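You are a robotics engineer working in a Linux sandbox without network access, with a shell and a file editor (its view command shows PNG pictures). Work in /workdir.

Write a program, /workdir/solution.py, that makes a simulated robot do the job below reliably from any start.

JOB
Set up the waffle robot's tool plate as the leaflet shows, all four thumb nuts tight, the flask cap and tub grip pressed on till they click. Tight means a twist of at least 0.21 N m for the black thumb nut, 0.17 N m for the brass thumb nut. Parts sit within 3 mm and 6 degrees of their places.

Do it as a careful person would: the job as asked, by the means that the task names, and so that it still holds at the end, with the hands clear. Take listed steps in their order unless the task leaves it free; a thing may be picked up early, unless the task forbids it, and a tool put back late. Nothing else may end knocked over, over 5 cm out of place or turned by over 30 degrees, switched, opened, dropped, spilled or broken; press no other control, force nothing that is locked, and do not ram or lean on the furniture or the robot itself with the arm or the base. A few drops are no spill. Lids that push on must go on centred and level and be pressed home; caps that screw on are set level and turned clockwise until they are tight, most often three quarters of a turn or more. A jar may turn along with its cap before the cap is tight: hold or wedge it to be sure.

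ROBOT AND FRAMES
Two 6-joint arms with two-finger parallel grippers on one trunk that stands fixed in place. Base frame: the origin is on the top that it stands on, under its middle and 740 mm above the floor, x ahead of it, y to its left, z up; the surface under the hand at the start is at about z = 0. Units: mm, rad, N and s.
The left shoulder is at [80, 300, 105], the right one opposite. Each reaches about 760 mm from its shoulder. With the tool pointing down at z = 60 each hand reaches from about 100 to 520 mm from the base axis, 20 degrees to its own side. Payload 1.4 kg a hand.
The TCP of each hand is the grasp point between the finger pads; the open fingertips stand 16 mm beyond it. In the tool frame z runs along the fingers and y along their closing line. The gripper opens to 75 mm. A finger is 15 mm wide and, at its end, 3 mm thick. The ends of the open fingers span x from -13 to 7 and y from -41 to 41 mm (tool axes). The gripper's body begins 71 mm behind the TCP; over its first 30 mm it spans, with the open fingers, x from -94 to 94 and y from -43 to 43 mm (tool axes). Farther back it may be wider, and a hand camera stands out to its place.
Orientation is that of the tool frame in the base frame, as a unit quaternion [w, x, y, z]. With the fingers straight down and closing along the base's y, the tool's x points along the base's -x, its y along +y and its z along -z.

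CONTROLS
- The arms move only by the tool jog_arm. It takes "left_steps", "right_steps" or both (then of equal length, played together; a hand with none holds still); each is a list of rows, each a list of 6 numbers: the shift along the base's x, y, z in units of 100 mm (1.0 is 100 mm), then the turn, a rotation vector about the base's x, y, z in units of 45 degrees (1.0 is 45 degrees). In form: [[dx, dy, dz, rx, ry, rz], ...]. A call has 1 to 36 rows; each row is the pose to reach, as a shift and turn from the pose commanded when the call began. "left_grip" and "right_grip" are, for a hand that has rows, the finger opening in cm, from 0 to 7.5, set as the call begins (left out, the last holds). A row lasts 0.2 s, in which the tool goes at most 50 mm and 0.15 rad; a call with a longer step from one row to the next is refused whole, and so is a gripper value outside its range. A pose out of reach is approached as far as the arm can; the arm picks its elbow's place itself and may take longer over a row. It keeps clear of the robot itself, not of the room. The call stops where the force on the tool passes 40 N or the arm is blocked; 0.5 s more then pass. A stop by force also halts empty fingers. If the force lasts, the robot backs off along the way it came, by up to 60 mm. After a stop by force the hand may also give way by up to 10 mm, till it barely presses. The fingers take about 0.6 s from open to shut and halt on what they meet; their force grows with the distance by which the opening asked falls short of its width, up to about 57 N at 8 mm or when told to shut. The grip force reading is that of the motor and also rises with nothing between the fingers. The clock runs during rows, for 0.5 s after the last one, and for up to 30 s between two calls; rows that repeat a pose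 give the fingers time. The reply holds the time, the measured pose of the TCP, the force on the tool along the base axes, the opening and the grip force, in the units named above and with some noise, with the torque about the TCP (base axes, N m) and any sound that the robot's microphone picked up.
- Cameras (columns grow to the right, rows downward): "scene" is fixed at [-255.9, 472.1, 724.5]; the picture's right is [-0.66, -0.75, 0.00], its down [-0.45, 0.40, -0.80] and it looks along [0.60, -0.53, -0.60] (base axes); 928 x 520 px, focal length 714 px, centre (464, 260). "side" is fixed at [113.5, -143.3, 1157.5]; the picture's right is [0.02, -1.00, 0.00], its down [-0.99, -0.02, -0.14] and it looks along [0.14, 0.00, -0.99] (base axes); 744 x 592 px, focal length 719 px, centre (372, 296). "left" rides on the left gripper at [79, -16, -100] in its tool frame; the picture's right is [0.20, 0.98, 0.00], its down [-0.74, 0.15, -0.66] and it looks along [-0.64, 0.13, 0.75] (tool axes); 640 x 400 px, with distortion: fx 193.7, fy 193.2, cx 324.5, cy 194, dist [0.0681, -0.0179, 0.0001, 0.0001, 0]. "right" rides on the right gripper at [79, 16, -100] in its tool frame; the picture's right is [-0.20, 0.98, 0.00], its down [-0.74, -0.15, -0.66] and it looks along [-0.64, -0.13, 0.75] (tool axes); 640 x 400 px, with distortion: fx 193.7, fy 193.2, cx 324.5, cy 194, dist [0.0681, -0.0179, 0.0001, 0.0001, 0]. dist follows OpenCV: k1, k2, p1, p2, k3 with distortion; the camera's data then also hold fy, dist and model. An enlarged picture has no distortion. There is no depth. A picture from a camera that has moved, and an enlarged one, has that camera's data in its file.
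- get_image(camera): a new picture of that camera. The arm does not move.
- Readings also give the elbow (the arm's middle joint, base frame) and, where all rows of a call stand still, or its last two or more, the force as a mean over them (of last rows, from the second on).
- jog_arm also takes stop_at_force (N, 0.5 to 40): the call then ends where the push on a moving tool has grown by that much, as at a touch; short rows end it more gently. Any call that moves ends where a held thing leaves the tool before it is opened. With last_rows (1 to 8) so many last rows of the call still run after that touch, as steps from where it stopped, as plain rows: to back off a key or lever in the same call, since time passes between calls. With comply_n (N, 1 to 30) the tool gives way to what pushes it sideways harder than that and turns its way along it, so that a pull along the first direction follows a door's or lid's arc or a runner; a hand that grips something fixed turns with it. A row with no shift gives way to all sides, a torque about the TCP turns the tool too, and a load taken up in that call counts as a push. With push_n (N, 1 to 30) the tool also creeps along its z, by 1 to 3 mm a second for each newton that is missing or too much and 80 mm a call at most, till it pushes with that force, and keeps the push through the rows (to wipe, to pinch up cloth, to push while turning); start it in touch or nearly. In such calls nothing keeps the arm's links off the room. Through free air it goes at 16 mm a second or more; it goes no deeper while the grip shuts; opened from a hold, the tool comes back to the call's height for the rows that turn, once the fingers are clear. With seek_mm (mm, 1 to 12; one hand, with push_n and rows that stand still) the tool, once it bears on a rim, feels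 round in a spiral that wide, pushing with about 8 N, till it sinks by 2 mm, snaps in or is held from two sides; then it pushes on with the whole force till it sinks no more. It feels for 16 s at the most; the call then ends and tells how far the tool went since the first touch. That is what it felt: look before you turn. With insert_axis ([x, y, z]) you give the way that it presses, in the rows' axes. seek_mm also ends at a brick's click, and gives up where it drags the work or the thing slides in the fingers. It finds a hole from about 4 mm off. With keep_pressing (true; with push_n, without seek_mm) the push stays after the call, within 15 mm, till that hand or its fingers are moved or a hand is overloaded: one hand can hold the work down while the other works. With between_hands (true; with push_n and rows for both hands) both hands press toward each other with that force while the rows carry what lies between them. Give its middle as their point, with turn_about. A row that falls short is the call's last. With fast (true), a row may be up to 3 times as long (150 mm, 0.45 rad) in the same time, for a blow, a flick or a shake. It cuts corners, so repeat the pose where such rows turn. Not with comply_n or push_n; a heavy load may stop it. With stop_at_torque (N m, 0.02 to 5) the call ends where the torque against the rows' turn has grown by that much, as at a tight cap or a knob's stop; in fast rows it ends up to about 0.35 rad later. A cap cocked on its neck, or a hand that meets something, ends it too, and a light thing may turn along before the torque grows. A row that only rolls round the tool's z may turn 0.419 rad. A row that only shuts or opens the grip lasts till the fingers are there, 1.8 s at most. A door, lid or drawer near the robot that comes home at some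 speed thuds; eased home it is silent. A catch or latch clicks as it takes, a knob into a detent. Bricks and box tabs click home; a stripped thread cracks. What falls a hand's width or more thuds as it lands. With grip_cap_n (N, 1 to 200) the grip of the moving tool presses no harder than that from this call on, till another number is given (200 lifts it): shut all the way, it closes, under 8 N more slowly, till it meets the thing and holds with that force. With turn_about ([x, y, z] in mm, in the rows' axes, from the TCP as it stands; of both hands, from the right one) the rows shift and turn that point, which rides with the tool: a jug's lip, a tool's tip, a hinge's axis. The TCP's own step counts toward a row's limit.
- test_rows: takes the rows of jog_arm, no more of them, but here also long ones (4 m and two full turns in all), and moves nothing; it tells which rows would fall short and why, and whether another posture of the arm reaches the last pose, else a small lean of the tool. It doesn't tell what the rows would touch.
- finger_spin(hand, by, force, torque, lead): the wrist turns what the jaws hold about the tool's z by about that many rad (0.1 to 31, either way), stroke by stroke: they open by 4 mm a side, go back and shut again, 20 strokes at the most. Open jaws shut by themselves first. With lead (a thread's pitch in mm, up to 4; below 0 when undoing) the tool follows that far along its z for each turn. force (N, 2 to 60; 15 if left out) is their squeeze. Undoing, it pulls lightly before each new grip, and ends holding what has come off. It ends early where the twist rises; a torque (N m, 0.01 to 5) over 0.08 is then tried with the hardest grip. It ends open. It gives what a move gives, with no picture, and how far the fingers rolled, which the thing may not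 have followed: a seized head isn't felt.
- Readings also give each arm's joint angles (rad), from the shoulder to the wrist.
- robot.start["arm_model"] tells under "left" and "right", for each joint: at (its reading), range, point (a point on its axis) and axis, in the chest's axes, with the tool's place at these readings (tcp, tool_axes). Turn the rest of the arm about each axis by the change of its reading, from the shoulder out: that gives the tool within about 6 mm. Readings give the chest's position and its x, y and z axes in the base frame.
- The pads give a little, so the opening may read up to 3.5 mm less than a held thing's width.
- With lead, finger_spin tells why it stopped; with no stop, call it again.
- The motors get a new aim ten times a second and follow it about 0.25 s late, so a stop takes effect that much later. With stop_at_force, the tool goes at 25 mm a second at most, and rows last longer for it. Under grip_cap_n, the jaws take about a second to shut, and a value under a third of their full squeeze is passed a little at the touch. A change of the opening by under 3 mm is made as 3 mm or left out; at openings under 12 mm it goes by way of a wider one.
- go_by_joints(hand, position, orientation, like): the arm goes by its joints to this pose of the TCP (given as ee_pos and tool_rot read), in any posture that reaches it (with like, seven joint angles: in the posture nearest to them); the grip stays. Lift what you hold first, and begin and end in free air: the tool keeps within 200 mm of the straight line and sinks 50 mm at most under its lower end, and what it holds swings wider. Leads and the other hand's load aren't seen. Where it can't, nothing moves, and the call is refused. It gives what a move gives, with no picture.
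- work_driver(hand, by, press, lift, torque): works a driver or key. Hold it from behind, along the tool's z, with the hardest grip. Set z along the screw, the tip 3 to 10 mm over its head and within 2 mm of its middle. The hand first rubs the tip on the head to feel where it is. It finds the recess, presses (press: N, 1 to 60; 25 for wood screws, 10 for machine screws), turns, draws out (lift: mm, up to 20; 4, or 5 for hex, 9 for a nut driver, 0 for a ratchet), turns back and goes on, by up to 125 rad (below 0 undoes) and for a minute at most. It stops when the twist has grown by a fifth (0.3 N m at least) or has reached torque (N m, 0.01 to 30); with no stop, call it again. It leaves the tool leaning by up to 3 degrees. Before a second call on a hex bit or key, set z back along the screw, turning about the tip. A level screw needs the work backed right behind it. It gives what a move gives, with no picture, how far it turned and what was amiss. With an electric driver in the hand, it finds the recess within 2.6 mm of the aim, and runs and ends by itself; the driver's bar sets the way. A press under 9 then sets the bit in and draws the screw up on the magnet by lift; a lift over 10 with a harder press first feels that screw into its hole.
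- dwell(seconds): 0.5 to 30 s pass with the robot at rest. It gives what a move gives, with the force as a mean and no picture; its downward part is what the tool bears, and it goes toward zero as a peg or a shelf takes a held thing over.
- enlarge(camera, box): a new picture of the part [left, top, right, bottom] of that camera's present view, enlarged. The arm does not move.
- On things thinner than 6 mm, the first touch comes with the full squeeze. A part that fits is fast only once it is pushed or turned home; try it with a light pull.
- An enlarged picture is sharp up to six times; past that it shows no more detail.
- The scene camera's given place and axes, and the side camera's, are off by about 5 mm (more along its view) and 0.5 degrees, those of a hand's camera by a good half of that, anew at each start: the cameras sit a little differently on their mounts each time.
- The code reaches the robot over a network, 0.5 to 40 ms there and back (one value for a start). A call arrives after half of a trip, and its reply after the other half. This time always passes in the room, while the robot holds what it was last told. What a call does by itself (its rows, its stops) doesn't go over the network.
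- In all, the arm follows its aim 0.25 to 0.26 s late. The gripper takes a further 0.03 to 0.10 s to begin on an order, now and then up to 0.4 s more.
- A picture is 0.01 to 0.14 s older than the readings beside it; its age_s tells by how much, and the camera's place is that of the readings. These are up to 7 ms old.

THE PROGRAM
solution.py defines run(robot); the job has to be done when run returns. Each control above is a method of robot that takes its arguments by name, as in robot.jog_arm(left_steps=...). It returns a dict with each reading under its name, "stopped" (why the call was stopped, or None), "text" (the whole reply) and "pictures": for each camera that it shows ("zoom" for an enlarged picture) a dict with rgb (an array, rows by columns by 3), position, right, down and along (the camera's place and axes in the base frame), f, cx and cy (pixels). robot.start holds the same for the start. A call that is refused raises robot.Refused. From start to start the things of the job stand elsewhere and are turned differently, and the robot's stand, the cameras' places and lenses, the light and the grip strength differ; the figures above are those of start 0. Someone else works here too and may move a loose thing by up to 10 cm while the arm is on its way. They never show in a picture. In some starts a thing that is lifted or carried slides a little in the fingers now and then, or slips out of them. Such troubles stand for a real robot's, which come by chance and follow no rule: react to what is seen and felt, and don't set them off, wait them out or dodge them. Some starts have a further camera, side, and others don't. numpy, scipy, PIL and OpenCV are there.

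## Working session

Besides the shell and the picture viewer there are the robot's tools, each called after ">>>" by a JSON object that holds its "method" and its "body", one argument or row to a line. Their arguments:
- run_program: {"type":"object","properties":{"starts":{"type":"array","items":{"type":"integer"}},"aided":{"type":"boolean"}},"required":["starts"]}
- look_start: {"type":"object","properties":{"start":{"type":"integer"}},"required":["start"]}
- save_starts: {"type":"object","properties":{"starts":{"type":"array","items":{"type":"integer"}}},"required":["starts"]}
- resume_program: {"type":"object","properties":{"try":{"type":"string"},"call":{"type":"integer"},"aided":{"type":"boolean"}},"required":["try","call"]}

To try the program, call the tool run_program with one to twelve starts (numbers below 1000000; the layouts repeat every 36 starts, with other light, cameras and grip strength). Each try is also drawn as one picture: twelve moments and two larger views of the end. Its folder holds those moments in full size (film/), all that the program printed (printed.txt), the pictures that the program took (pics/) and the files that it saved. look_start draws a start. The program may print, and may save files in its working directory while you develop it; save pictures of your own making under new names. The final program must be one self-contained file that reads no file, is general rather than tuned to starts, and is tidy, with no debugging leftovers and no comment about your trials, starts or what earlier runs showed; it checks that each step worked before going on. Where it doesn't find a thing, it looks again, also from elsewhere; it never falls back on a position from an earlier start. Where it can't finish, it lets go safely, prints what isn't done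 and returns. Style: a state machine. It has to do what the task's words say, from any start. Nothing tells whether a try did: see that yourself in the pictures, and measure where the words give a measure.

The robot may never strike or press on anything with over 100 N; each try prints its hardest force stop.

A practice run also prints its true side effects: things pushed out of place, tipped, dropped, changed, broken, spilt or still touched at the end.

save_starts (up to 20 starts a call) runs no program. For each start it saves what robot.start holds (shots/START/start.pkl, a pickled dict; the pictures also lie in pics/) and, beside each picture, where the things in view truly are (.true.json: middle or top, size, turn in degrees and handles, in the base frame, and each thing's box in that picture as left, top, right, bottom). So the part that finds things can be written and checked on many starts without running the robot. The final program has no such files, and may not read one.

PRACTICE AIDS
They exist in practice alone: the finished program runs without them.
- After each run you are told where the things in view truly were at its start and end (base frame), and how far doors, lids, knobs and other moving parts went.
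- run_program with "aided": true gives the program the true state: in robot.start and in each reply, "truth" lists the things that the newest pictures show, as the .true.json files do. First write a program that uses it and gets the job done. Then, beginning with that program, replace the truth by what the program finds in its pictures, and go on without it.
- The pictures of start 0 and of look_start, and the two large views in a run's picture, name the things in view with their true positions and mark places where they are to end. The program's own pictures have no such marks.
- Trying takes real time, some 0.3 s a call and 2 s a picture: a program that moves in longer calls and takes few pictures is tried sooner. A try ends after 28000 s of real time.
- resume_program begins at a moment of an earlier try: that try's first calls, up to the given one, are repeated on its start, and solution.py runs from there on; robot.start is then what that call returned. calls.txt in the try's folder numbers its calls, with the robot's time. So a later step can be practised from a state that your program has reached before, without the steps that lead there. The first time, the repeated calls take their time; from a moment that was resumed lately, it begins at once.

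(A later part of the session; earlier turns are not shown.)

```bash
cd /workdir; cat > tmp/m.py <<'EOF'
import sys, numpy as np, cv2
from PIL import Image
# usage: m.py out cols scale files...
out,cols,sc=sys.argv[1],int(sys.argv[2]),float(sys.argv[3])
ims=[np.array(Image.open(f).convert('RGB')) for f in sys.argv[4:]]
h=int(max(i.shape[0] for i in ims)*sc); w=int(max(i.shape[1] for i in ims)*sc)
rows=(len(ims)+cols-1)//cols
W=np.zeros((rows*h,cols*w,3),np.uint8)
for k,(i,f) in enumerate(zip(ims,sys.argv[4:])):
    j=cv2.resize(i,None,fx=sc,fy=sc,interpolation=cv2.INTER_AREA)[:h,:w].copy()
    cv2.putText(j,f.split('/')[-1][:-4],(3,14),0,0.45,(255,0,255),1)
    W[k//cols*h:k//cols*h+j.shape[0],k%cols*w:k%cols*w+j.shape[1]]=j
Image.fromarray(W).save(out)
EOF
D=runs/004_start0/pics; ls $D | grep png | tr '\n' ' '; python3 tmp/m.py tmp/a.png 3 0.68 $(ls $D/*_zoom.png | head -15); python3 tmp/m.py tmp/b.png 4 0.66 $(ls $D/*_zoom.png | tail -15)
```

```text
000_left.png 000_right.png 000_scene.png 000_side.png 002_scene.png 003_zoom.png 004_zoom.png 005_zoom.png 006_zoom.png 007_zoom.png 008_zoom.png 009_zoom.png 010_zoom.png 011_zoom.png 012_zoom.png 013_zoom.png 014_zoom.png 015_zoom.png 016_zoom.png 017_zoom.png 018_side.png 019_zoom.png 020_zoom.png 021_zoom.png 022_zoom.png 023_zoom.png 024_zoom.png 025_zoom.png 026_zoom.png 027_zoom.png 028_zoom.png 029_zoom.png 030_zoom.png 031_zoom.png 032_zoom.png 033_zoom.png 
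```

View /workdir/tmp/a.png

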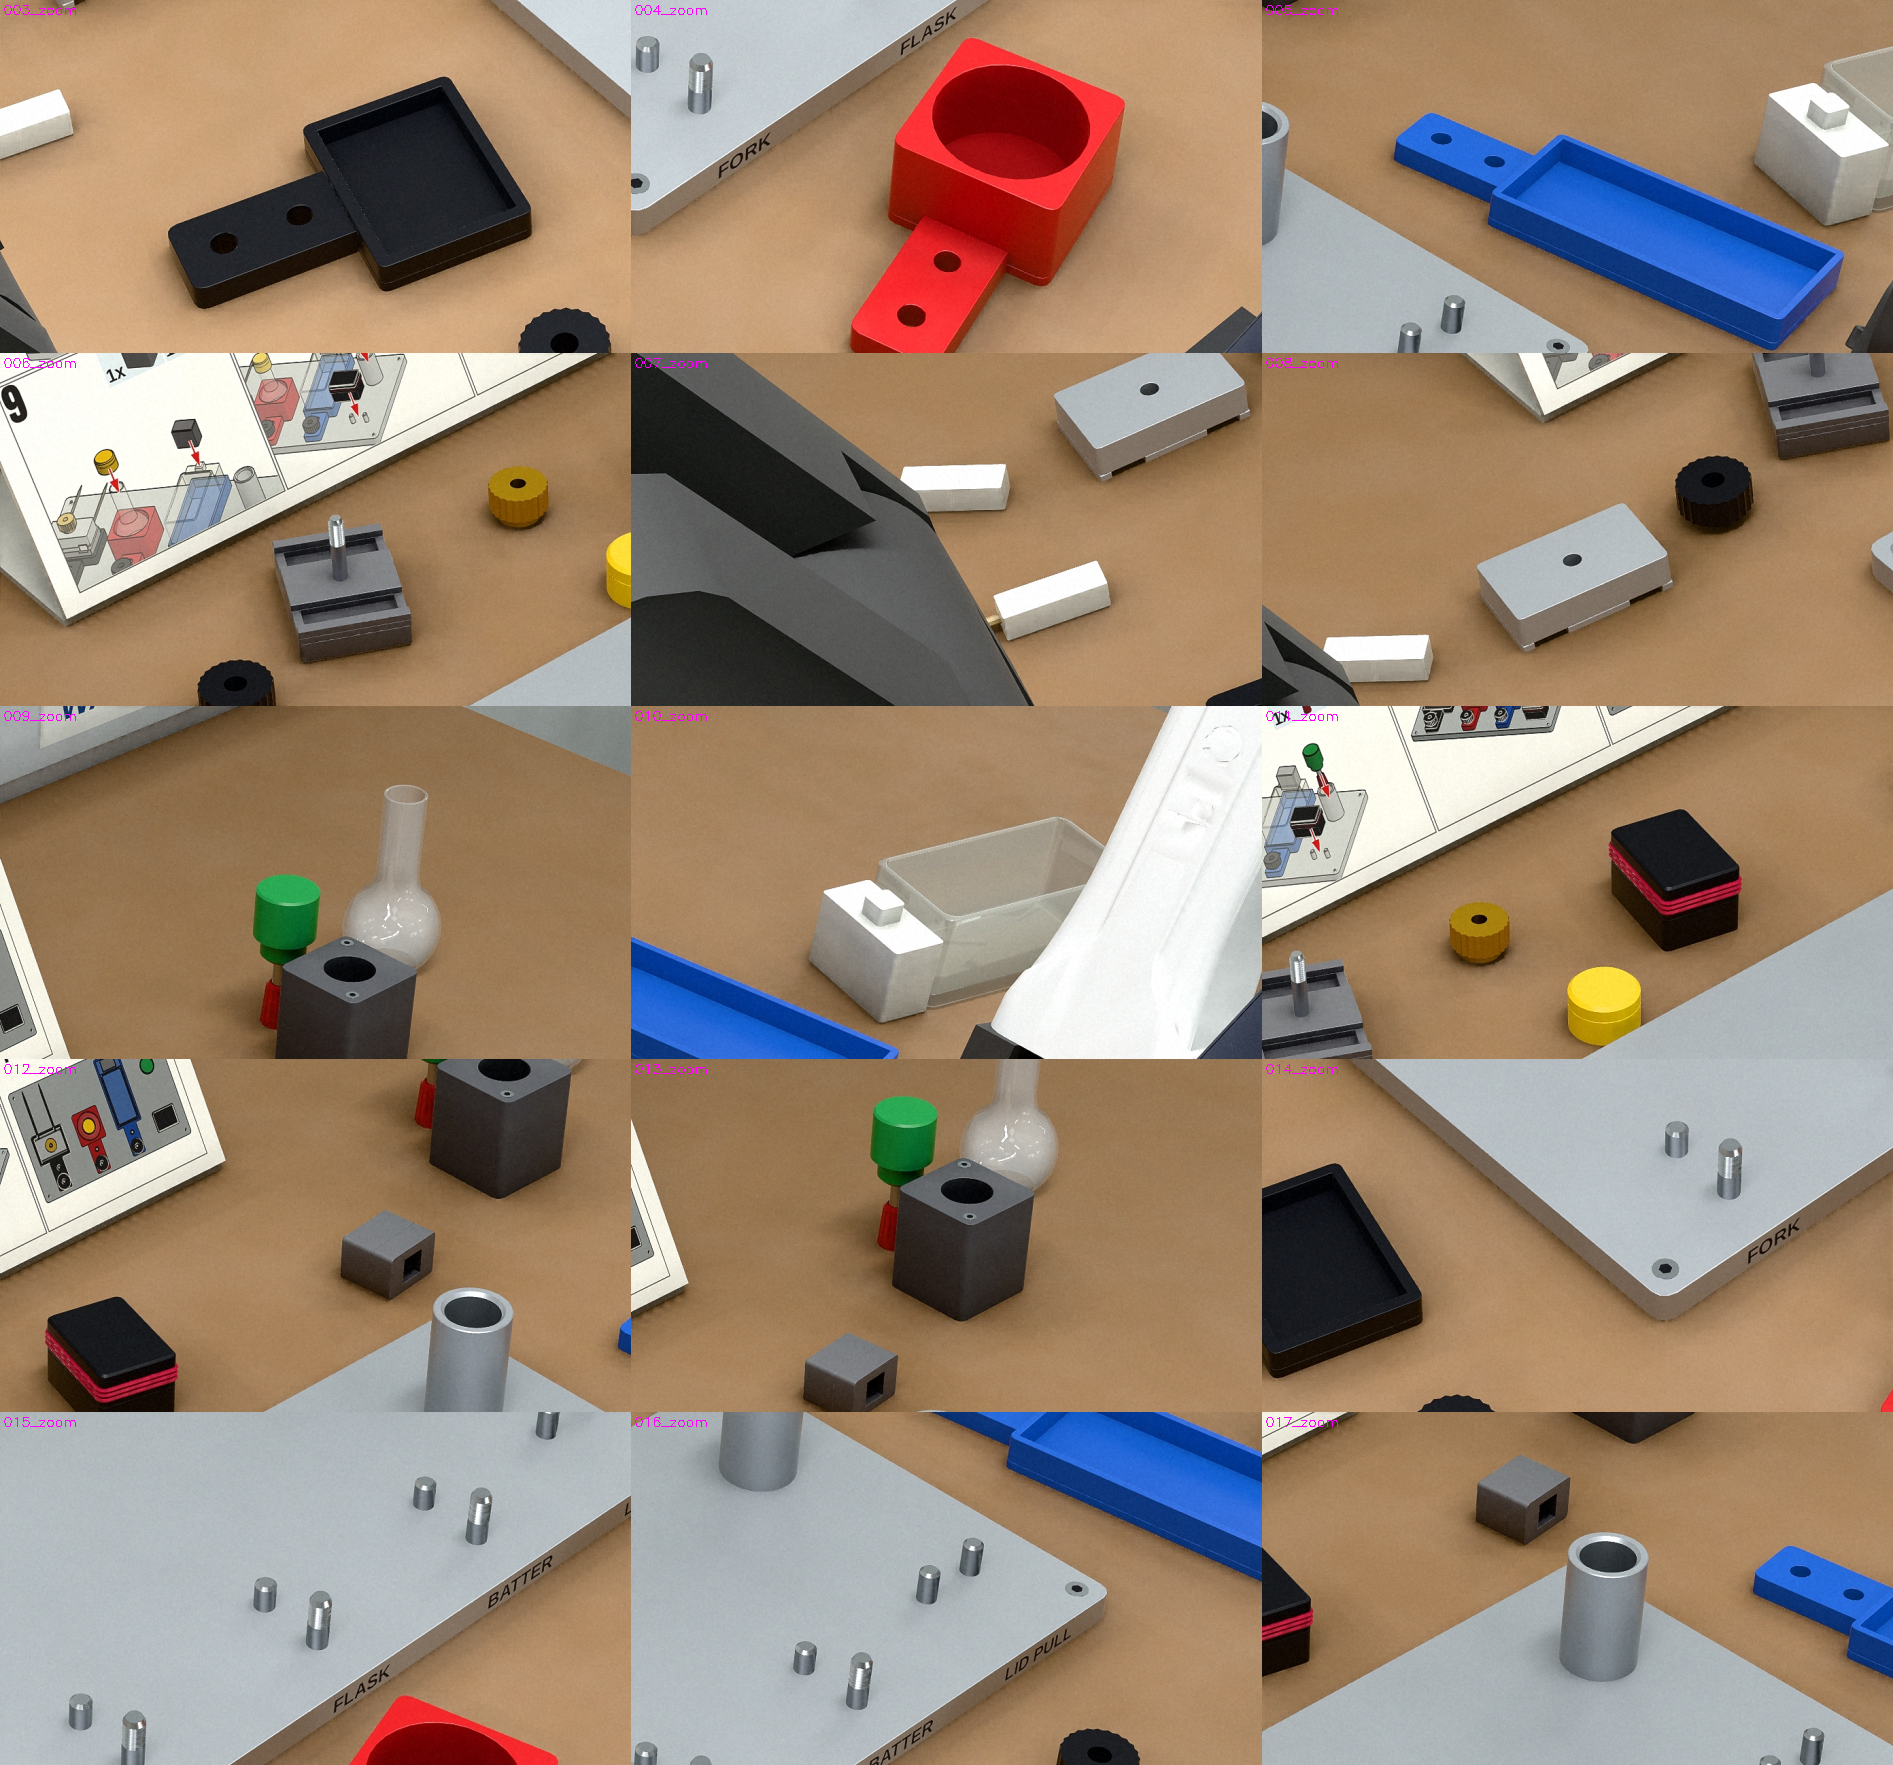

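View /workdir/tmp/b.png

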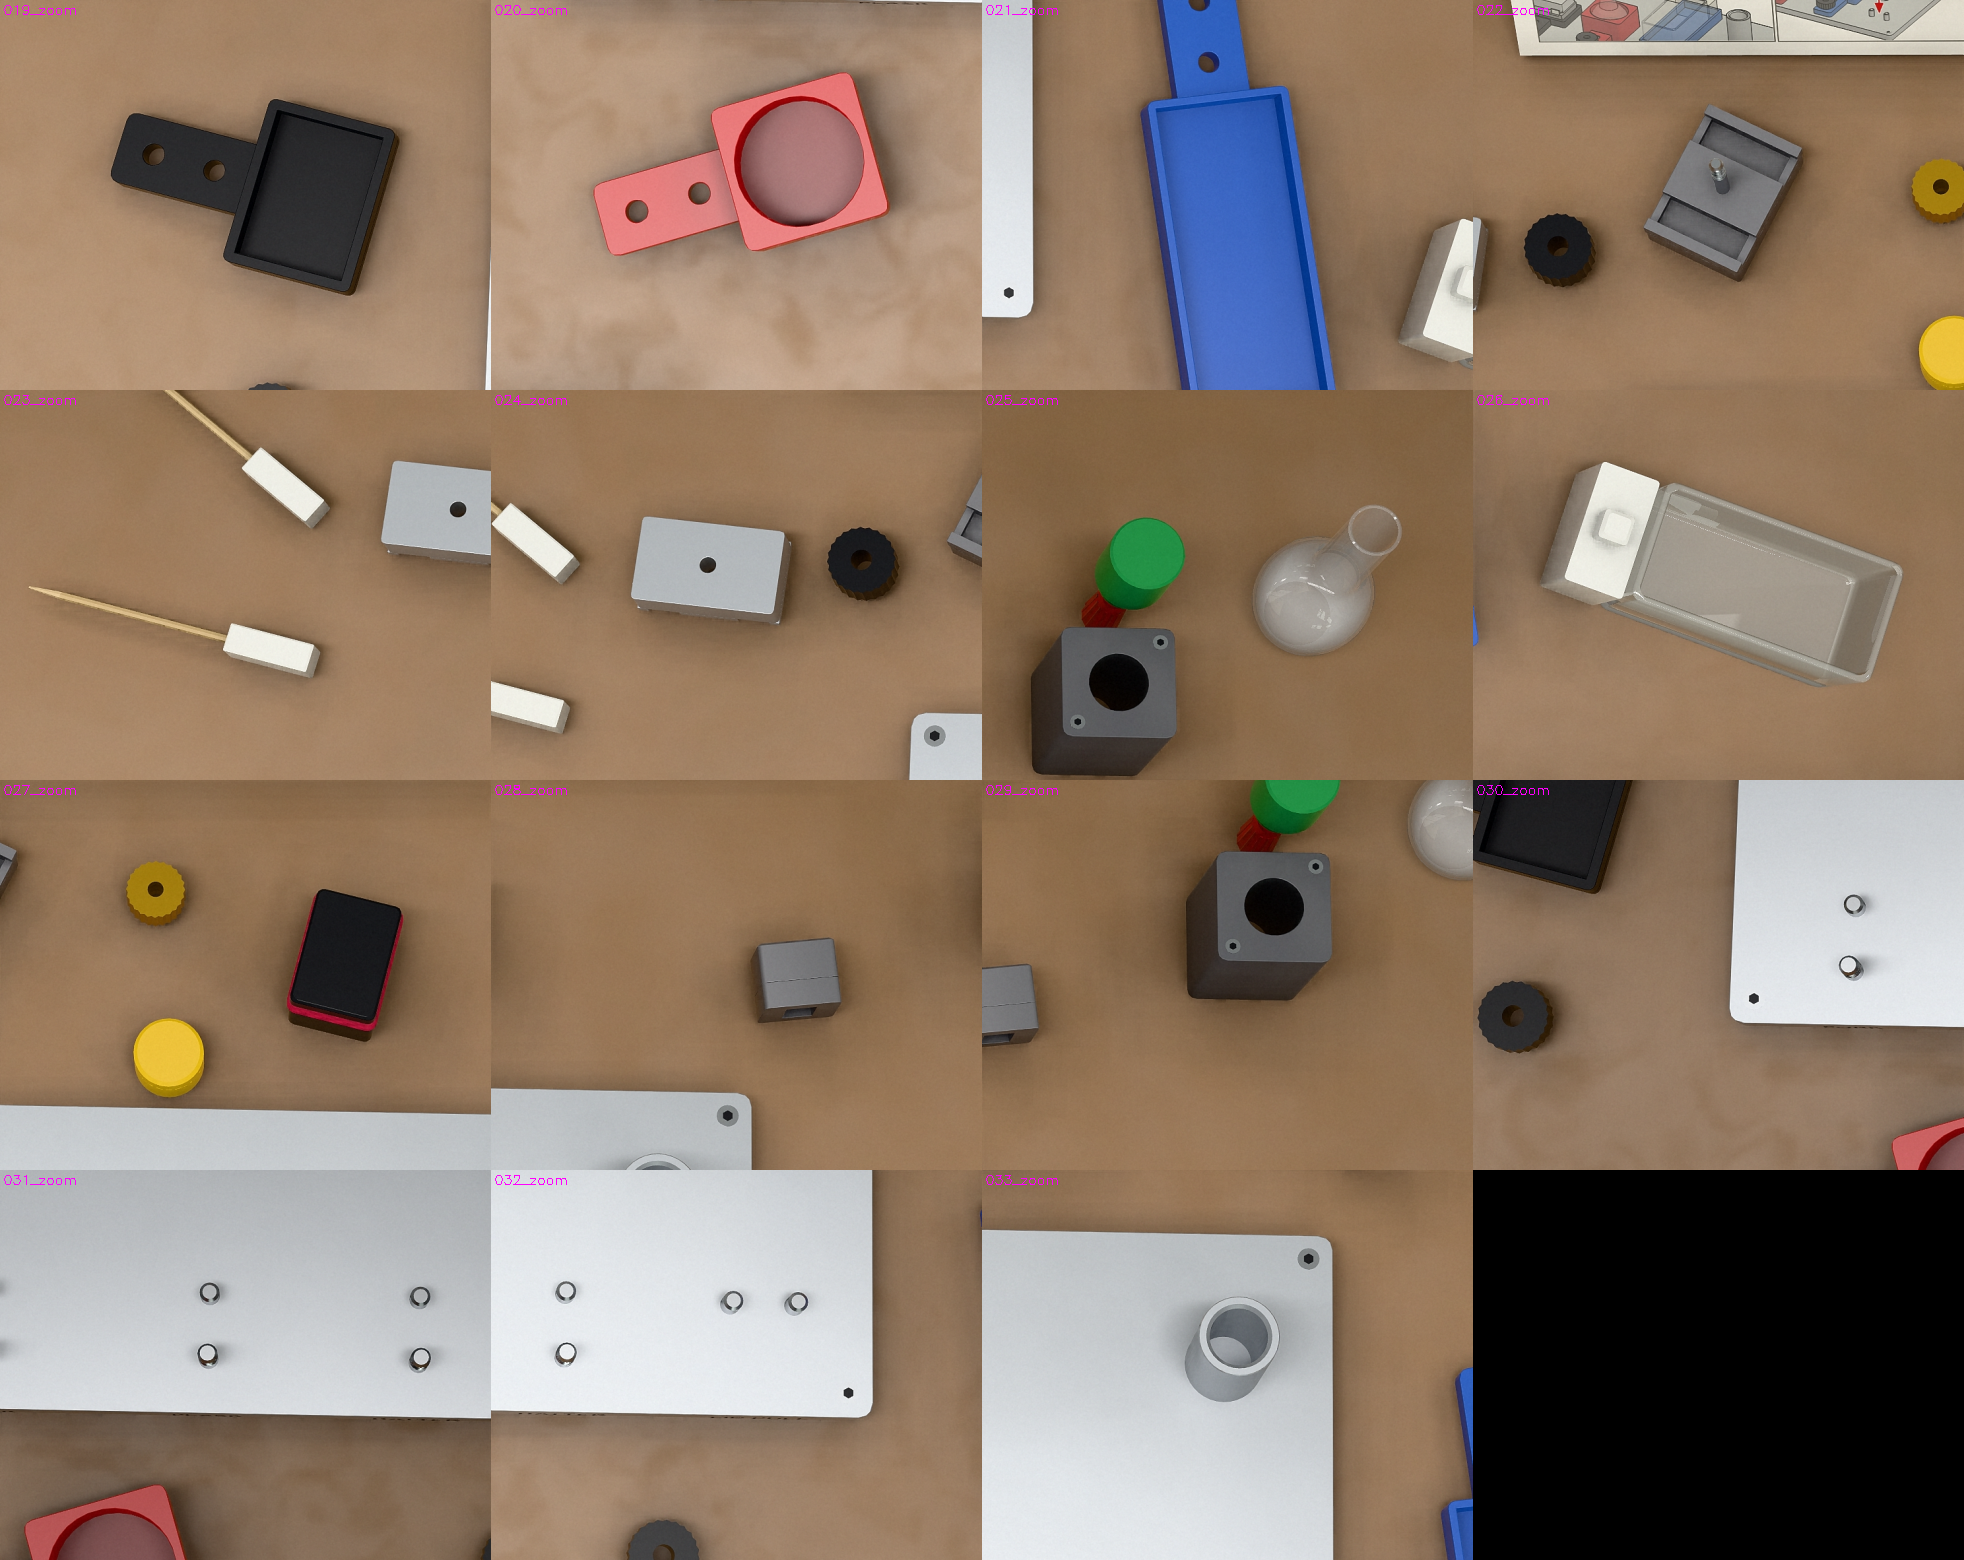

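```bash
cd /workdir; cat > tmp/k.py <<'EOF'
import pickle, numpy as np
from scipy.spatial.transform import Rotation as Ro
np.set_printoptions(precision=2,suppress=True,linewidth=200)
def at(m,q):
    P=np.array(m['point'],float);A=np.array(m['axis'],float);t=np.array(m['tcp']);T=np.array(m['tool_axes']).T
    for j in range(7):
        if not A[j].any(): continue
        R=Ro.from_rotvec(A[j]/np.linalg.norm(A[j])*(q[j]-m['at'][j])).as_matrix()
        P[j+1:]=(P[j+1:]-P[j])@R.T+P[j];A[j+1:]=A[j+1:]@R.T;t=R@(t-P[j])+P[j];T=R@T
    return P,A,t,T
for s in (0,1,2,10,17):
    d=pickle.load(open(f'shots/{s}/start.pkl','rb'))
    for h in ('left','right'):
        P,A,t,T=at(d['arm_model'][h],[0,0,0,np.pi/2,np.pi/2,np.pi/2,0])
        print(s,h,P[[0,1,3,4,5,6]].ravel(),t,Ro.from_matrix(T@np.diag([-1,1,-1])).as_rotvec(degrees=True))
    c=d['pictures']
    for h in ('left','right'):
        q=d[h+'_tool_rot'];R=Ro.from_quat(q,scalar_first=True).as_matrix()
        print('    ',h,R.T@(np.array(c[h]['position'])-d[h+'_ee_pos']),np.round(R.T@c[h]['right'],3).tolist(),np.round(R.T@c[h]['along'],3).tolist(),c[h]['f'],c[h]['cx'],c[h]['cy'],c[h]['dist'],c[h]['rgb'].shape)
print(A)
EOF
python3 tmp/k.py
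```

```text
0 left [ 60.   300.   -40.9   80.   300.     0.    79.97 299.93 264.01 324.97 299.96 324.04 364.47 300.05 250.03 324.98 300.04 214.74] [281.04 299.98  83.75] [-0.01 -0.    0.01]
0 right [  60.   -300.    -40.9    80.   -299.97    0.     80.03 -299.96  264.01  325.04 -299.93  323.99  364.49 -299.97  250.05  324.96 -300.04  214.69] [ 281.01 -299.99   83.74] [-0.01  0.01 -0.  ]
     left [ 78.87 -17.48 -99.55] [0.201, 0.98, -0.002] [-0.643, 0.134, 0.754] 193.7 324.5 194.0 [ 0.07 -0.02  0.    0.    0.  ] (400, 640, 3)
     right [  78.57   16.51 -100.15] [-0.205, 0.979, 0.0] [-0.642, -0.135, 0.755] 193.7 324.5 194.0 [ 0.07 -0.02  0.    0.    0.  ] (400, 640, 3)
1 left [ 60.   300.   -40.9   80.   300.     0.    79.99 299.94 263.98 324.99 299.97 324.01 364.49 299.96 249.95 325.05 299.99 214.71] [281.03 300.04  83.68] [ 0.    0.01 -0.  ]
1 right [  60.   -300.    -40.9    80.   -299.98    0.     79.99 -300.    264.07  324.98 -299.96  324.05  364.43 -300.01  250.06  324.96 -300.02  214.75] [ 280.95 -299.98   83.75] [ 0.   -0.   -0.01]
     left [ 78.   -15.83 -99.82] [0.202, 0.979, 0.001] [-0.643, 0.132, 0.754] 193.7 324.5 194.0 [ 0.07 -0.02  0.    0.    0.  ] (400, 640, 3)
     right [ 79.07  16.08 -99.52] [-0.202, 0.979, 0.001] [-0.643, -0.134, 0.754] 193.7 324.5 194.0 [ 0.07 -0.02  0.    0.    0.  ] (400, 640, 3)
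2 left [ 60.   300.   -40.9   80.   300.     0.    79.94 299.94 264.07 324.92 299.97 324.08 364.41 299.96 250.05 324.92 299.96 214.78] [280.95 300.03  83.73] [ 0.   -0.01  0.  ]
2 right [  60.   -300.    -40.9    80.   -299.98   -0.     79.98 -300.01  264.01  325.   -300.02  323.99  364.54 -299.98  250.01  324.97 -300.    214.69] [ 281.   -299.99   83.68] [ 0.    0.   -0.01]
     left [ 78.57 -15.28 -99.64] [0.203, 0.979, -0.001] [-0.642, 0.134, 0.755] 193.7 324.5 194.0 [ 0.07 -0.02  0.    0.    0.  ] (400, 640, 3)
     right [ 78.45  15.38 -99.6 ] [-0.201, 0.98, -0.001] [-0.643, -0.131, 0.755] 193.7 324.5 194.0 [ 0.07 -0.02  0.    0.    0.  ] (400, 640, 3)
10 left [ 60.   300.   -40.9   80.   299.98  -0.    80.02 300.02 264.02 325.06 300.03 324.   364.5  299.99 250.04 324.98 300.05 214.69] [281.02 299.97  83.77] [-0.    0.    0.01]
10 right [  60.   -300.    -40.9    80.   -299.98   -0.     80.03 -300.01  264.06  324.98 -300.02  324.03  364.48 -299.98  250.04  324.97 -300.02  214.73] [ 281.02 -299.99   83.71] [0. 0. 0.]
     left [ 77.47 -16.89 -99.72] [0.204, 0.979, -0.0] [-0.643, 0.134, 0.754] 193.7 324.5 194.0 [ 0.07 -0.02  0.    0.    0.  ] (400, 640, 3)
     right [ 79.5   16.62 -99.42] [-0.201, 0.98, 0.0] [-0.644, -0.132, 0.754] 193.7 324.5 194.0 [ 0.07 -0.02  0.    0.    0.  ] (400, 640, 3)
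17 left [ 60.   300.   -40.9   80.   299.98   0.    79.93 299.95 264.06 324.93 300.   324.07 364.42 299.97 250.02 324.97 299.96 214.77] [280.93 299.97  83.71] [ 0. -0.  0.]
17 right [  60.   -300.    -40.9    79.96 -299.99    0.     79.95 -299.94  264.06  325.   -299.95  324.04  364.5  -300.04  250.01  324.95 -299.99  214.74] [ 280.95 -300.     83.73] [-0.   -0.01 -0.  ]
     left [ 77.89 -15.73 -99.65] [0.202, 0.98, -0.001] [-0.644, 0.133, 0.754] 193.7 324.5 194.0 [ 0.07 -0.02  0.    0.    0.  ] (400, 640, 3)
     right [ 78.86  15.89 -99.66] [-0.203, 0.979, -0.002] [-0.644, -0.132, 0.754] 193.7 324.5 194.0 [ 0.07 -0.02  0.    0.    0.  ] (400, 640, 3)
[[ 0.  0.  1.]
 [-0.  1.  0.]
 [ 0.  0.  0.]
 [-0.  1.  0.]
 [-0.  1. -0.]
 [-1.  0. -0.]
 [ 0. -0. -1.]]
```

```bash
mkdir -p /workdir/dev && cd /workdir && cat > dev/kin.py <<'EOF'
import numpy as np
from scipy.spatial.transform import Rotation as Ro
def rot(v): return Ro.from_rotvec(v).as_matrix()
def rvec(R): return Ro.from_matrix(R).as_rotvec()
def Rz(a): c,s=np.cos(a),np.sin(a); return np.array([[c,-s,0],[s,c,0],[0,0,1.]])
def Ry(a): c,s=np.cos(a),np.sin(a); return np.array([[c,0,s],[0,1,0],[-s,0,c]])
def Rx(a): c,s=np.cos(a),np.sin(a); return np.array([[1,0,0],[0,c,-s],[0,s,c]])
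def T(R=np.eye(3),p=(0,0,0)):
    M=np.eye(4);M[:3,:3]=R;M[:3,3]=p;return M
def inv(M): return T(M[:3,:3].T,-M[:3,:3].T@M[:3,3])
DOWN=np.diag([-1.,1,-1])
SIDE={'left':1,'right':-1}
# canonical joints: yaw(+z), shoulder(+y), elbow(+y, 0 = forearm level), pitch(+y, 0 = tool down), swing(+x), roll(+z)
def canon(h,j):
    s=SIDE[h]
    return np.array([-s*j[0],j[1],j[3]-np.pi/2,j[4]-np.pi/2,s*(j[5]-np.pi/2),s*j[6]])
def frames(h,q):
    M=T(Rz(q[0]),(60,300*SIDE[h],105)); F=[M]
    for R,p in ((Ry(q[1]),(20,0,0)),(Ry(q[2]),(0,0,264)),(Ry(q[3]),(245,0,60)),(Rx(q[4]),(0,0,-74)),(Rz(q[5]),(0,0,0)),(DOWN,(-44,0,-166.3))):
        M=M@T(R,p);F.append(M)
    return F
def fk(h,q): return frames(h,q)[-1]
def limits(h):
    lo=np.array([-2.583 if h=='right' else -3.019,-1.536,0.035-np.pi/2,-1.536-np.pi/2,-1.536,-2.059])
    hi=np.array([3.019 if h=='right' else 2.583,2.059,3.054-np.pi/2,1.536-np.pi/2,1.536,2.059])
    return lo,hi
def ik(h,M):
    R=M[:3,:3]; W=M[:3,3]+R@np.array([-44,0,-166.3])-(60,300*SIDE[h],105)
    q0=np.arctan2(W[1],W[0]); B=Rz(-q0)@R@DOWN
    q4=np.arcsin(-B[1,2]); ph=np.arctan2(B[0,2],B[2,2]); q5=np.arctan2(B[1,0],B[1,1])
    x=np.hypot(W[0],W[1])-20+74*np.sin(ph); z=W[2]+74*np.cos(ph)
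    L2=np.hypot(245,60); d=np.hypot(x,z)
    c=(d*d-264**2-L2**2)/(2*264*L2)
    if abs(c)>1: return None
    e=np.arccos(c)
    q1=np.arctan2(x,z)-np.arctan2(L2*np.sin(e),264+L2*np.cos(e))
    q2=e-np.arctan2(245,60)
    return np.array([q0,q1,q2,ph-q1-q2,q4,q5])
def reach(h,M,m=0.0):
    q=ik(h,M)
    if q is None: return None
    lo,hi=limits(h)
    return q if (q>lo+m).all() and (q<hi-m).all() else None
def pose(r,h): return T(Ro.from_quat(r[h+'_tool_rot'],scalar_first=True).as_matrix(),r[h+'_ee_pos'])
def tool(p,yaw=0,tilt=0,side=0): return T(Rz(yaw)@Ry(-tilt)@Rx(side)@DOWN,p)
if __name__=='__main__':
    import pickle
    np.set_printoptions(precision=3,suppress=True,linewidth=200)
    for s in (0,17):
        d=pickle.load(open(f'shots/{s}/start.pkl','rb'))
        for h in SIDE:
            q=canon(h,d[h+'_joint angles']);print(q,fk(h,q)[:3,3],d[h+'_ee_pos'],rvec(fk(h,q)[:3,:3]@pose(d,h)[:3,:3].T),ik(h,fk(h,q))-q)
    for h,j,p,qq in (('left',[-1.372,0.22,0.0,1.407,1.504,1.567,0.026],[118.3,578.4,167.9],[0.006,-0.643,0.765,0.001]),('right',[-1.587,0.337,0.0,1.265,1.527,1.567,-0.206],[46.6,-613.7,165.5],[0.005,0.637,0.771,-0.004])):
        M=fk(h,canon(h,j));print(M[:3,3],p,Ro.from_matrix(M[:3,:3]).as_quat(scalar_first=True),qq)
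    for tilt in (-30,-15,0,10,20,30,45,60,90):
        out=[]
        for z in (15,40,70,100,130,160,200,250,300):
            rs=[r for r in range(0,800,5) if reach('right',tool((60+r,-300,z),0,np.radians(tilt)),0.03) is not None]
            out.append(f'{z}:{rs[0]}-{rs[-1]}' if rs else f'{z}:-')
        print(tilt,' '.join(out))
EOF
python3 dev/kin.py
```

```text
[-0.005  0.435 -0.306 -0.133 -0.005  0.009] [398.796 297.112 131.894] [398.7, 297.2, 131.9] [ 0.001 -0.002 -0.   ] [ 0. -0.  0. -0.  0. -0.]
[ 0.003  0.435 -0.302 -0.136  0.004 -0.014] [ 398.673 -297.737  130.934] [398.5, -297.6, 130.9] [-0.     0.001 -0.001] [-0.  0. -0.  0.  0.  0.]
[-0.003  0.435 -0.309 -0.126 -0.005  0.009] [397.755 297.793 132.82 ] [397.5, 297.5, 132.9] [ 0.001 -0.002  0.   ] [ 0.  0. -0.  0.  0. -0.]
[-1.03   0.021  0.209 -0.234 -0.007  1.026] [ 158.42  -539.312  131.351] [158.4, -539.4, 131.3] [ 0.001 -0.002 -0.   ] [-0.  0. -0.  0. -0.  0.]
[117.859 578.212 168.033] [118.3, 578.4, 167.9] [ 0.005 -0.643  0.765  0.002] [0.006, -0.643, 0.765, 0.001]
[  46.545 -613.829  165.621] [46.6, -613.7, 165.5] [ 0.005  0.637  0.771 -0.004] [0.005, 0.637, 0.771, -0.004]
-30 15:0-285 40:0-260 70:0-210 100:- 130:- 160:- 200:- 250:- 300:-
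-15 15:0-380 40:0-360 70:5-325 100:55-280 130:- 160:- 200:- 250:- 300:-
0 15:0-465 40:0-450 70:20-430 100:45-405 130:85-365 160:145-305 200:- 250:- 300:-
10 15:5-510 40:10-500 70:25-485 100:45-470 130:65-445 160:100-410 200:180-330 250:- 300:-
20 15:20-550 40:20-545 70:30-530 100:40-520 130:60-500 160:80-480 200:120-435 250:235-325 300:-
30 15:60-595 40:50-590 70:50-575 100:50-565 130:50-550 160:65-530 200:90-500 250:140-450 300:275-320
45 15:130-660 40:120-655 70:100-645 100:90-635 130:90-620 160:90-605 200:90-580 250:90-540 300:120-485
60 15:270-715 40:185-710 70:175-705 100:155-695 130:135-685 160:125-675 200:125-655 250:125-620 300:125-580
90 15:515-770 40:485-775 70:425-775 100:345-775 130:325-770 160:240-765 200:220-755 250:185-740 300:170-715
```

```bash
cd /workdir && cat > dev/arm0.py <<'EOF'
import numpy as np, pickle
from kin import *
class Arms:
    def __init__(s,robot):
        s.r=robot; s.last=robot.start; s.cmd={h:pose(robot.start,h) for h in SIDE}; s.log=[]
    def rows(s,h,Ms):
        C=s.cmd[h]
        return [list(map(float,np.r_[(M[:3,3]-C[:3,3])/100,rvec(M[:3,:3]@C[:3,:3].T)/(np.pi/4)])) for M in Ms]
    def jog(s,h,Ms,grip=None,**k):
        a={h+'_steps':s.rows(h,Ms)}
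        if grip is not None: a[h+'_grip']=grip/10
        r=s.r.jog_arm(**a,**k); s.last=r; s.cmd[h]=Ms[-1]
        if r['stopped'] or 'out of reach' in r['text']: print('!!',r['stopped'],r['text'])
        return r
    def path(s,h,M,step=35,ang=0.11):
        qa=ik(h,s.cmd[h]);qb=ik(h,M)
        for n in range(1,200):
            Ms=[fk(h,qa+(qb-qa)*i/n) for i in range(n+1)]
            if all(np.linalg.norm(a[:3,3]-b[:3,3])<step and np.linalg.norm(rvec(a[:3,:3]@b[:3,:3].T))<ang for a,b in zip(Ms,Ms[1:])): return Ms[1:]
    def line(s,h,M,step=35,ang=0.11):
        A=s.cmd[h];d=M[:3,3]-A[:3,3];w=rvec(M[:3,:3]@A[:3,:3].T)
        n=int(max(np.linalg.norm(d)/step,np.linalg.norm(w)/ang))+1
        return [T(rot(w*i/n)@A[:3,:3],A[:3,3]+d*i/n) for i in range(1,n+1)]
    def go(s,h,M,grip=None,hold=1):
        Ms=s.path(h,M)+[M]*hold
        while Ms:
            r=s.jog(h,Ms[:30],grip);Ms=Ms[30:]
        return r
    def q(s,h): return canon(h,s.last[h+'_joint angles'])
    def snap(s,cam,box=None,**k):
        r=s.r.get_image(camera=cam) if box is None else s.r.enlarge(camera=cam,box=box)
        p=list(r['pictures'].values())[0]
        s.log.append(dict(cam=cam,pic=p,read={k:v for k,v in s.last.items() if k not in('pictures','text')},cmd=dict(s.cmd),**k)); return p
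    def save(s,f='log.pkl'): pickle.dump(s.log,open(f,'wb'))
EOF
cat > solution.py <<'EOF'
import sys,os; sys.path.insert(0,'/workdir/dev')
from arm0 import *
np.set_printoptions(precision=2,suppress=True,linewidth=200)
def run(robot):
    print(os.getcwd(), os.cpu_count())
    A=Arms(robot); rng=np.random.default_rng(1)
    th=robot.start['truth']
    yc=np.mean([t['centre'][1] for t in th if t['name'] in('tub cradle','fork dock')])
    print(yc)
    park={'left':tool((150,560,150),1.2,0.2),'right':tool((150,-560,150),-1.2,0.2)}
    for h in SIDE: A.go(h,park[h])
    for cam in ('scene','side'): A.snap(cam)
    for h in SIDE:
        n=0
        while n<24:
            p=np.array([rng.uniform(220,420),yc+rng.uniform(-150,150),rng.uniform(110,180)])
            b=np.arctan2(p[1]-300*SIDE[h],p[0]-60)
            M=tool(p,b+rng.uniform(-1.5,1.5),rng.uniform(-0.1,0.5),rng.uniform(-.15,.15))
            if reach(h,M,0.06) is None: continue
            n+=1
            r=A.go(h,M,hold=2)
            P=pose(r,h)
            print(h,p,'err',P[:3,3]-p,np.degrees(rvec(P[:3,:3]@M[:3,:3].T)),'dq',np.degrees(A.q(h)-ik(h,M)),'F',r[h+'_force'],r[h+'_moment'])
            A.snap(h)
            if n==1:
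                A.snap(h,[0,0,640,400]);A.snap(h,[160,40,480,240])
        A.go(h,park[h])
    A.save()
EOF
```

```text
(no output)
```

>>> {"method": "run_program", "body": {
  "starts": [0,14],
  "aided": true
}}

```text
start 0: the program ran to its end; ended at 176 s after 107 calls; force stops 0; side effects: none; picture: runs/005_start0/film.png
truly, at the start (base frame, mm): fork dock middle [314.0, 127.0, 6.0], turned 166.0 degrees; flask holder middle [141.0, -54.0, 18.0], turned -163.0 degrees; tub cradle middle [271.0, -405.0, 8.0], turned 98.0 degrees; fork body middle [505.0, -20.0, 23.0], turned 155.0 degrees; fork skewer middle [426.0, 231.0, 6.0], turned -14.0 degrees; fork skewer middle [514.0, 221.0, 6.0], turned -39.0 degrees; fork clamp middle [475.0, 112.0, 8.0], turned -95.0 degrees; small flask middle [545.0, -540.0, 46.0], turned 49.0 degrees; small batter tub middle [212.0, -540.0, 23.0], turned -19.0 degrees; corded pull block middle [476.0, -190.0, 16.0], turned -13.0 degrees; oil brush middle [542.0, -457.0, 36.0], turned -129.0 degrees; black thumb nut middle [479.0, 48.0, 8.0], turned -101.0 degrees; black thumb nut middle [216.0, 111.0, 8.0], turned 154.0 degrees; black thumb nut middle [158.0, -241.0, 8.0], turned -20.0 degrees; brass thumb nut middle [507.0, -111.0, 8.0], turned -60.0 degrees; flask cap middle [437.0, -118.0, 9.0], turned -78.0 degrees
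truly, at the end (base frame, mm): fork dock middle [314.0, 127.0, 6.0], turned 166.0 degrees; flask holder middle [141.0, -54.0, 18.0], turned -163.0 degrees; tub cradle middle [271.0, -405.0, 8.0], turned 98.0 degrees; fork body middle [505.0, -20.0, 23.0], turned 155.0 degrees; fork skewer middle [426.0, 231.0, 6.0], turned -14.0 degrees; fork skewer middle [514.0, 221.0, 6.0], turned -39.0 degrees; fork clamp middle [475.0, 112.0, 8.0], turned -95.0 degrees; small flask middle [545.0, -540.0, 46.0], turned 49.0 degrees; small batter tub middle [212.0, -540.0, 23.0], turned -19.0 degrees; corded pull block middle [476.0, -190.0, 16.0], turned -13.0 degrees; oil brush middle [542.0, -457.0, 36.0], turned -129.0 degrees; black thumb nut middle [479.0, 48.0, 8.0], turned -101.0 degrees; black thumb nut middle [216.0, 111.0, 8.0], turned 154.0 degrees; black thumb nut middle [158.0, -241.0, 8.0], turned -20.0 degrees; brass thumb nut middle [507.0, -111.0, 8.0], turned -60.0 degrees; flask cap middle [437.0, -118.0, 9.0], turned -78.0 degrees
 1.3] [0.0, -0.07, -0.02]
right [241.54 -68.46 133.89] err [-1.04 -0.44  0.21] [ 0.12 -0.02  0.3 ] dq [ 0.03 -0.16  0.15 -0.07  0.13  0.32] F [-1.4, -2.3, -2.1] [0.0, 0.03, 0.02]
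right [ 341.17 -224.48  158.72] err [ 0.53  0.18 -0.22] [ 0.34  0.01 -0.39] dq [-0.21  0.09 -0.08 -0.02  0.31 -0.26] F [0.0, -0.2, -1.9] [0.02, -0.02, -0.02]
right [ 221.11 -135.55  160.84] err [ 0.69  0.15 -0.74] [-0.13 -0.17 -0.31] dq [ 0.06 -0.09  0.25 -0.4  -0.27 -0.41] F [3.3, 1.4, 2.0] [0.01, -0.02, -0.04]
right [ 228.36 -256.55  146.31] err [ 0.24 -0.05  0.19] [0.31 0.08 0.26] dq [-0.32  0.1  -0.09  0.09  0.48  0.58] F [0.7, 0.9, 0.5] [0.01, -0.04, 0.03]
right [390.94 -30.39 135.94] err [-1.34 -1.61 -0.54] [-0.27  0.1  -0.34] dq [ 0.01 -0.38  0.55 -0.06 -0.36 -0.31] F [-3.4, -2.9, -2.9] [-0.03, 0.04, -0.02]
right [260.11 -94.61 128.59] err [ 0.79  0.51 -0.99] [0.12 0.29 0.2 ] dq [-0.14  0.19  0.02 -0.16  0.21  0.43] F [1.4, 0.7, -1.3] [0.04, 0.01, 0.01]
right [ 307.66 -274.82  127.13] err [ 0.44 -0.38  0.37] [-0.32  0.1  -0.25] dq [ 0.09  0.29 -0.27  0.31 -0.3  -0.39] F [3.0, 0.9, 2.0] [-0.03, 0.03, -0.04]
right [314.24 -82.64 133.73] err [-0.24 -0.86  0.07] [-0.37  0.24 -0.34] dq [-0.01  0.09 -0.16  0.15 -0.2  -0.37] F [0.9, 0.3, 0.8] [-0.02, -0.02, 0.06]
right [227.78 -58.54 126.8 ] err [-0.68 -0.46 -0.  ] [-0.16  0.4   0.32] dq [-0.01  0.15 -0.12  0.35  0.31  0.28] F [2.3, 1.8, 1.3] [-0.02, 0.03, 0.04]
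right [ 279.94 -148.44  153.92] err [ 0.16  0.04 -0.12] [ 0.13 -0.5  -0.3 ] dq [ 0.12 -0.43  0.5  -0.49 -0.19 -0.39] F [-3.1, -2.7, -2.2] [0.01, -0.02, -0.05]
right [328.82 -91.43 118.05] err [-1.42 -0.07 -0.15] [-0.25  0.58  0.21] dq [ 0.02  0.28 -0.38  0.63  0.33  0.17] F [-1.4, -2.0, -1.5] [0.02, 0.06, 0.05]
right [385.51  -8.77 177.25] err [ 0.69 -0.13  0.55] [-0.12 -0.32 -0.41] dq [ 0.01  0.02 -0.17  0.05 -0.37 -0.33] F [-5.1, -3.5, -3.0] [-0.01, -0.04, -0.06]
right [331.97 -85.2  132.36] err [ 0.13 -1.2  -0.36] [-0.25  0.15 -0.42] dq [ 0.01  0.12 -0.02  0.1  -0.26 -0.41] F [3.5, 3.3, 2.0] [-0.06, 0.0, -0.04]
right [222.2  -97.24 126.21] err [-0.2   1.04 -0.01] [ 0.35  0.1  -0.27] dq [ 0.03 -0.03 -0.03 -0.23  0.2  -0.31] F [-0.3, -1.0, -1.4] [0.06, 0.03, -0.05]
right [297.44 -24.71 133.38] err [-1.14 -0.19 -0.38] [-0.32  0.14  0.16] dq [ 0.14  0.03  0.04  0.13 -0.04  0.08] F [-2.0, -3.2, -2.6] [-0.02, 0.01, 0.04]
right [ 377.3  -272.55  125.81] err [ 0.5  -1.55 -0.51] [-0.05  0.29 -0.5 ] dq [-0.19  0.25 -0.24  0.17 -0.09 -0.28] F [3.7, -0.1, 1.3] [-0.01, 0.01, -0.02]

start 14: the program ran to its end; ended at 169 s after 106 calls; force stops 0; side effects: none; picture: runs/005_start14/film.png
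truly, at the start (base frame, mm): fork dock middle [277.0, 218.0, 6.0], turned -70.0 degrees; flask holder middle [428.0, 209.0, 18.0], turned -76.0 degrees; tub cradle middle [262.0, -278.0, 8.0], turned -92.0 degrees; fork body middle [213.0, 338.0, 23.0], turned 24.0 degrees; fork skewer middle [490.0, -46.0, 6.0], turned -147.0 degrees; fork skewer middle [566.0, 287.0, 6.0], turned -116.0 degrees; fork clamp middle [136.0, 140.0, 8.0], turned 26.0 degrees; small flask middle [437.0, -170.0, 46.0], turned -60.0 degrees; small batter tub middle [357.0, -500.0, 23.0], turned 104.0 degrees; corded pull block middle [416.0, -340.0, 16.0], turned -141.0 degrees; oil brush middle [577.0, -340.0, 36.0], turned 80.0 degrees; black thumb nut middle [441.0, 132.0, 8.0], turned -178.0 degrees; black thumb nut middle [198.0, 69.0, 8.0], turned -176.0 degrees; black thumb nut middle [443.0, 77.0, 8.0], turned 84.0 degrees; brass thumb nut middle [192.0, -126.0, 8.0], turned 84.0 degrees; flask cap middle [89.0, -92.0, 9.0], turned 40.0 degrees
truly, at the end (base frame, mm): fork dock middle [277.0, 218.0, 6.0], turned -70.0 degrees; flask holder middle [428.0, 209.0, 18.0], turned -76.0 degrees; tub cradle middle [262.0, -278.0, 8.0], turned -92.0 degrees; fork body middle [213.0, 338.0, 23.0], turned 24.0 degrees; fork skewer middle [490.0, -46.0, 6.0], turned -147.0 degrees; fork skewer middle [566.0, 287.0, 6.0], turned -116.0 degrees; fork clamp middle [136.0, 140.0, 8.0], turned 26.0 degrees; small flask middle [437.0, -170.0, 46.0], turned -60.0 degrees; small batter tub middle [357.0, -500.0, 23.0], turned 104.0 degrees; corded pull block middle [416.0, -340.0, 16.0], turned -141.0 degrees; oil brush middle [577.0, -340.0, 36.0], turned 80.0 degrees; black thumb nut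 middle [441.0, 132.0, 8.0], turned -178.0 degrees; black thumb nut middle [198.0, 69.0, 8.0], turned -176.0 degrees; black thumb nut middle [443.0, 77.0, 8.0], turned 84.0 degrees; brass thumb nut middle [192.0, -126.0, 8.0], turned 84.0 degrees; flask cap middle [89.0, -92.0, 9.0], turned 40.0 degrees
-4.9, -3.0, -2.7] [-0.07, -0.05, 0.02]
right [ 238.34 -117.    179.42] err [ 0.36 -1.1  -0.02] [-0.34  0.17 -0.73] dq [-0.11  0.17 -0.13  0.23 -0.26 -0.46] F [2.8, 1.4, 2.4] [-0.03, 0.02, -0.03]
right [272.14 -62.58 147.33] err [-0.64  0.58  0.17] [ 0.43 -0.2   0.08] dq [ 0.09 -0.33  0.4  -0.52  0.18  0.08] F [-3.4, -2.5, -2.9] [0.05, 0.0, 0.03]
right [314.55  60.   155.01] err [-0.15 -1.5   0.79] [-0.23  0.16 -0.47] dq [-0.1   0.01 -0.33  0.48 -0.19 -0.37] F [-1.2, -3.8, -1.8] [-0.05, -0.01, -0.01]
right [240.82 -61.88 119.6 ] err [-0.62 -0.52 -0.4 ] [-0.06  0.28  0.05] dq [-0.13  0.06 -0.02  0.22  0.24  0.11] F [0.6, 1.3, 0.1] [-0.03, 0.04, 0.03]
right [363.21 -13.04 139.62] err [ 0.49 -0.06  0.98] [ 0.09 -0.32 -0.29] dq [ 0.07 -0.27  0.21 -0.31 -0.29 -0.34] F [-4.9, -3.0, -3.0] [0.0, -0.03, -0.03]
right [277.56 108.87 128.48] err [-1.36 -0.87  1.32] [-0.04 -0.12  0.27] dq [ 0.08 -0.43  0.25  0.16 -0.09  0.2 ] F [-3.5, -5.7, -2.8] [-0.01, -0.02, 0.04]
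right [361.88  36.96 166.37] err [0.02 1.14 1.93] [ 0.28 -0.15  0.22] dq [ 0.07  0.12 -0.62  0.14  0.21  0.23] F [-5.1, -5.4, -4.3] [0.02, -0.01, 0.03]
right [398.34 -54.22 128.54] err [ 0.36 -0.38 -0.64] [-0.45  0.21  0.34] dq [-0.05  0.53 -0.64  0.58 -0.2   0.36] F [4.7, 3.3, 1.6] [-0.03, -0.01, 0.01]
right [ 224.03 -130.5   131.77] err [ 0.27 -1.3   0.03] [-0.37  0.25 -0.42] dq [-0.19  0.2  -0.17  0.4  -0.18 -0.27] F [2.8, 1.2, 2.5] [-0.07, 0.02, -0.03]
right [261.5  -11.51 164.45] err [ 0.3  -0.49  0.65] [ 0.02 -0.17 -0.26] dq [-0.03 -0.12  0.04 -0.01 -0.11 -0.25] F [0.6, 0.4, 0.1] [0.03, -0.02, -0.04]
right [236.8  -86.21 127.86] err [-0.5  -0.99 -0.36] [-0.21  0.35  0.07] dq [-0.13  0.06 -0.04  0.28  0.23  0.2 ] F [2.2, 1.1, 1.8] [-0.01, 0.03, 0.02]
right [294.09 -81.95 160.19] err [-0.49 -0.05  0.11] [0.14 0.01 0.42] dq [ 0.   -0.12  0.11 -0.09  0.3   0.42] F [0.8, 1.7, 1.1] [-0.01, -0.01, 0.05]
right [247.61 -52.73 147.44] err [-0.41 -1.57 -0.34] [-0.28  0.24 -0.42] dq [ 0.   -0.05  0.11  0.21 -0.18 -0.38] F [2.1, 2.1, 2.2] [-0.07, -0.03, -0.06]
right [302.74  26.04 133.05] err [ 0.06 -1.84  0.65] [-0.35 -0.09 -0.68] dq [-0.01 -0.14  0.    0.33 -0.46 -0.45] F [-2.6, -5.1, -2.0] [0.0, 0.0, -0.03]
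right [377.68 -29.42 125.82] err [-0.38  0.52  1.18] [0.25 0.04 0.35] dq [ 0.03 -0.17  0.05 -0.13  0.1   0.23] F [-4.0, -3.5, -2.5] [0.03, -0.01, 0.03]
right [255.45  66.74 131.02] err [ 0.75 -0.14  0.98] [ 0.27 -0.1  -0.26] dq [-0.06 -0.19 -0.05 -0.07  0.06 -0.17] F [-2.7, -6.3, -2.2] [-0.01, -0.06, -0.03]
```

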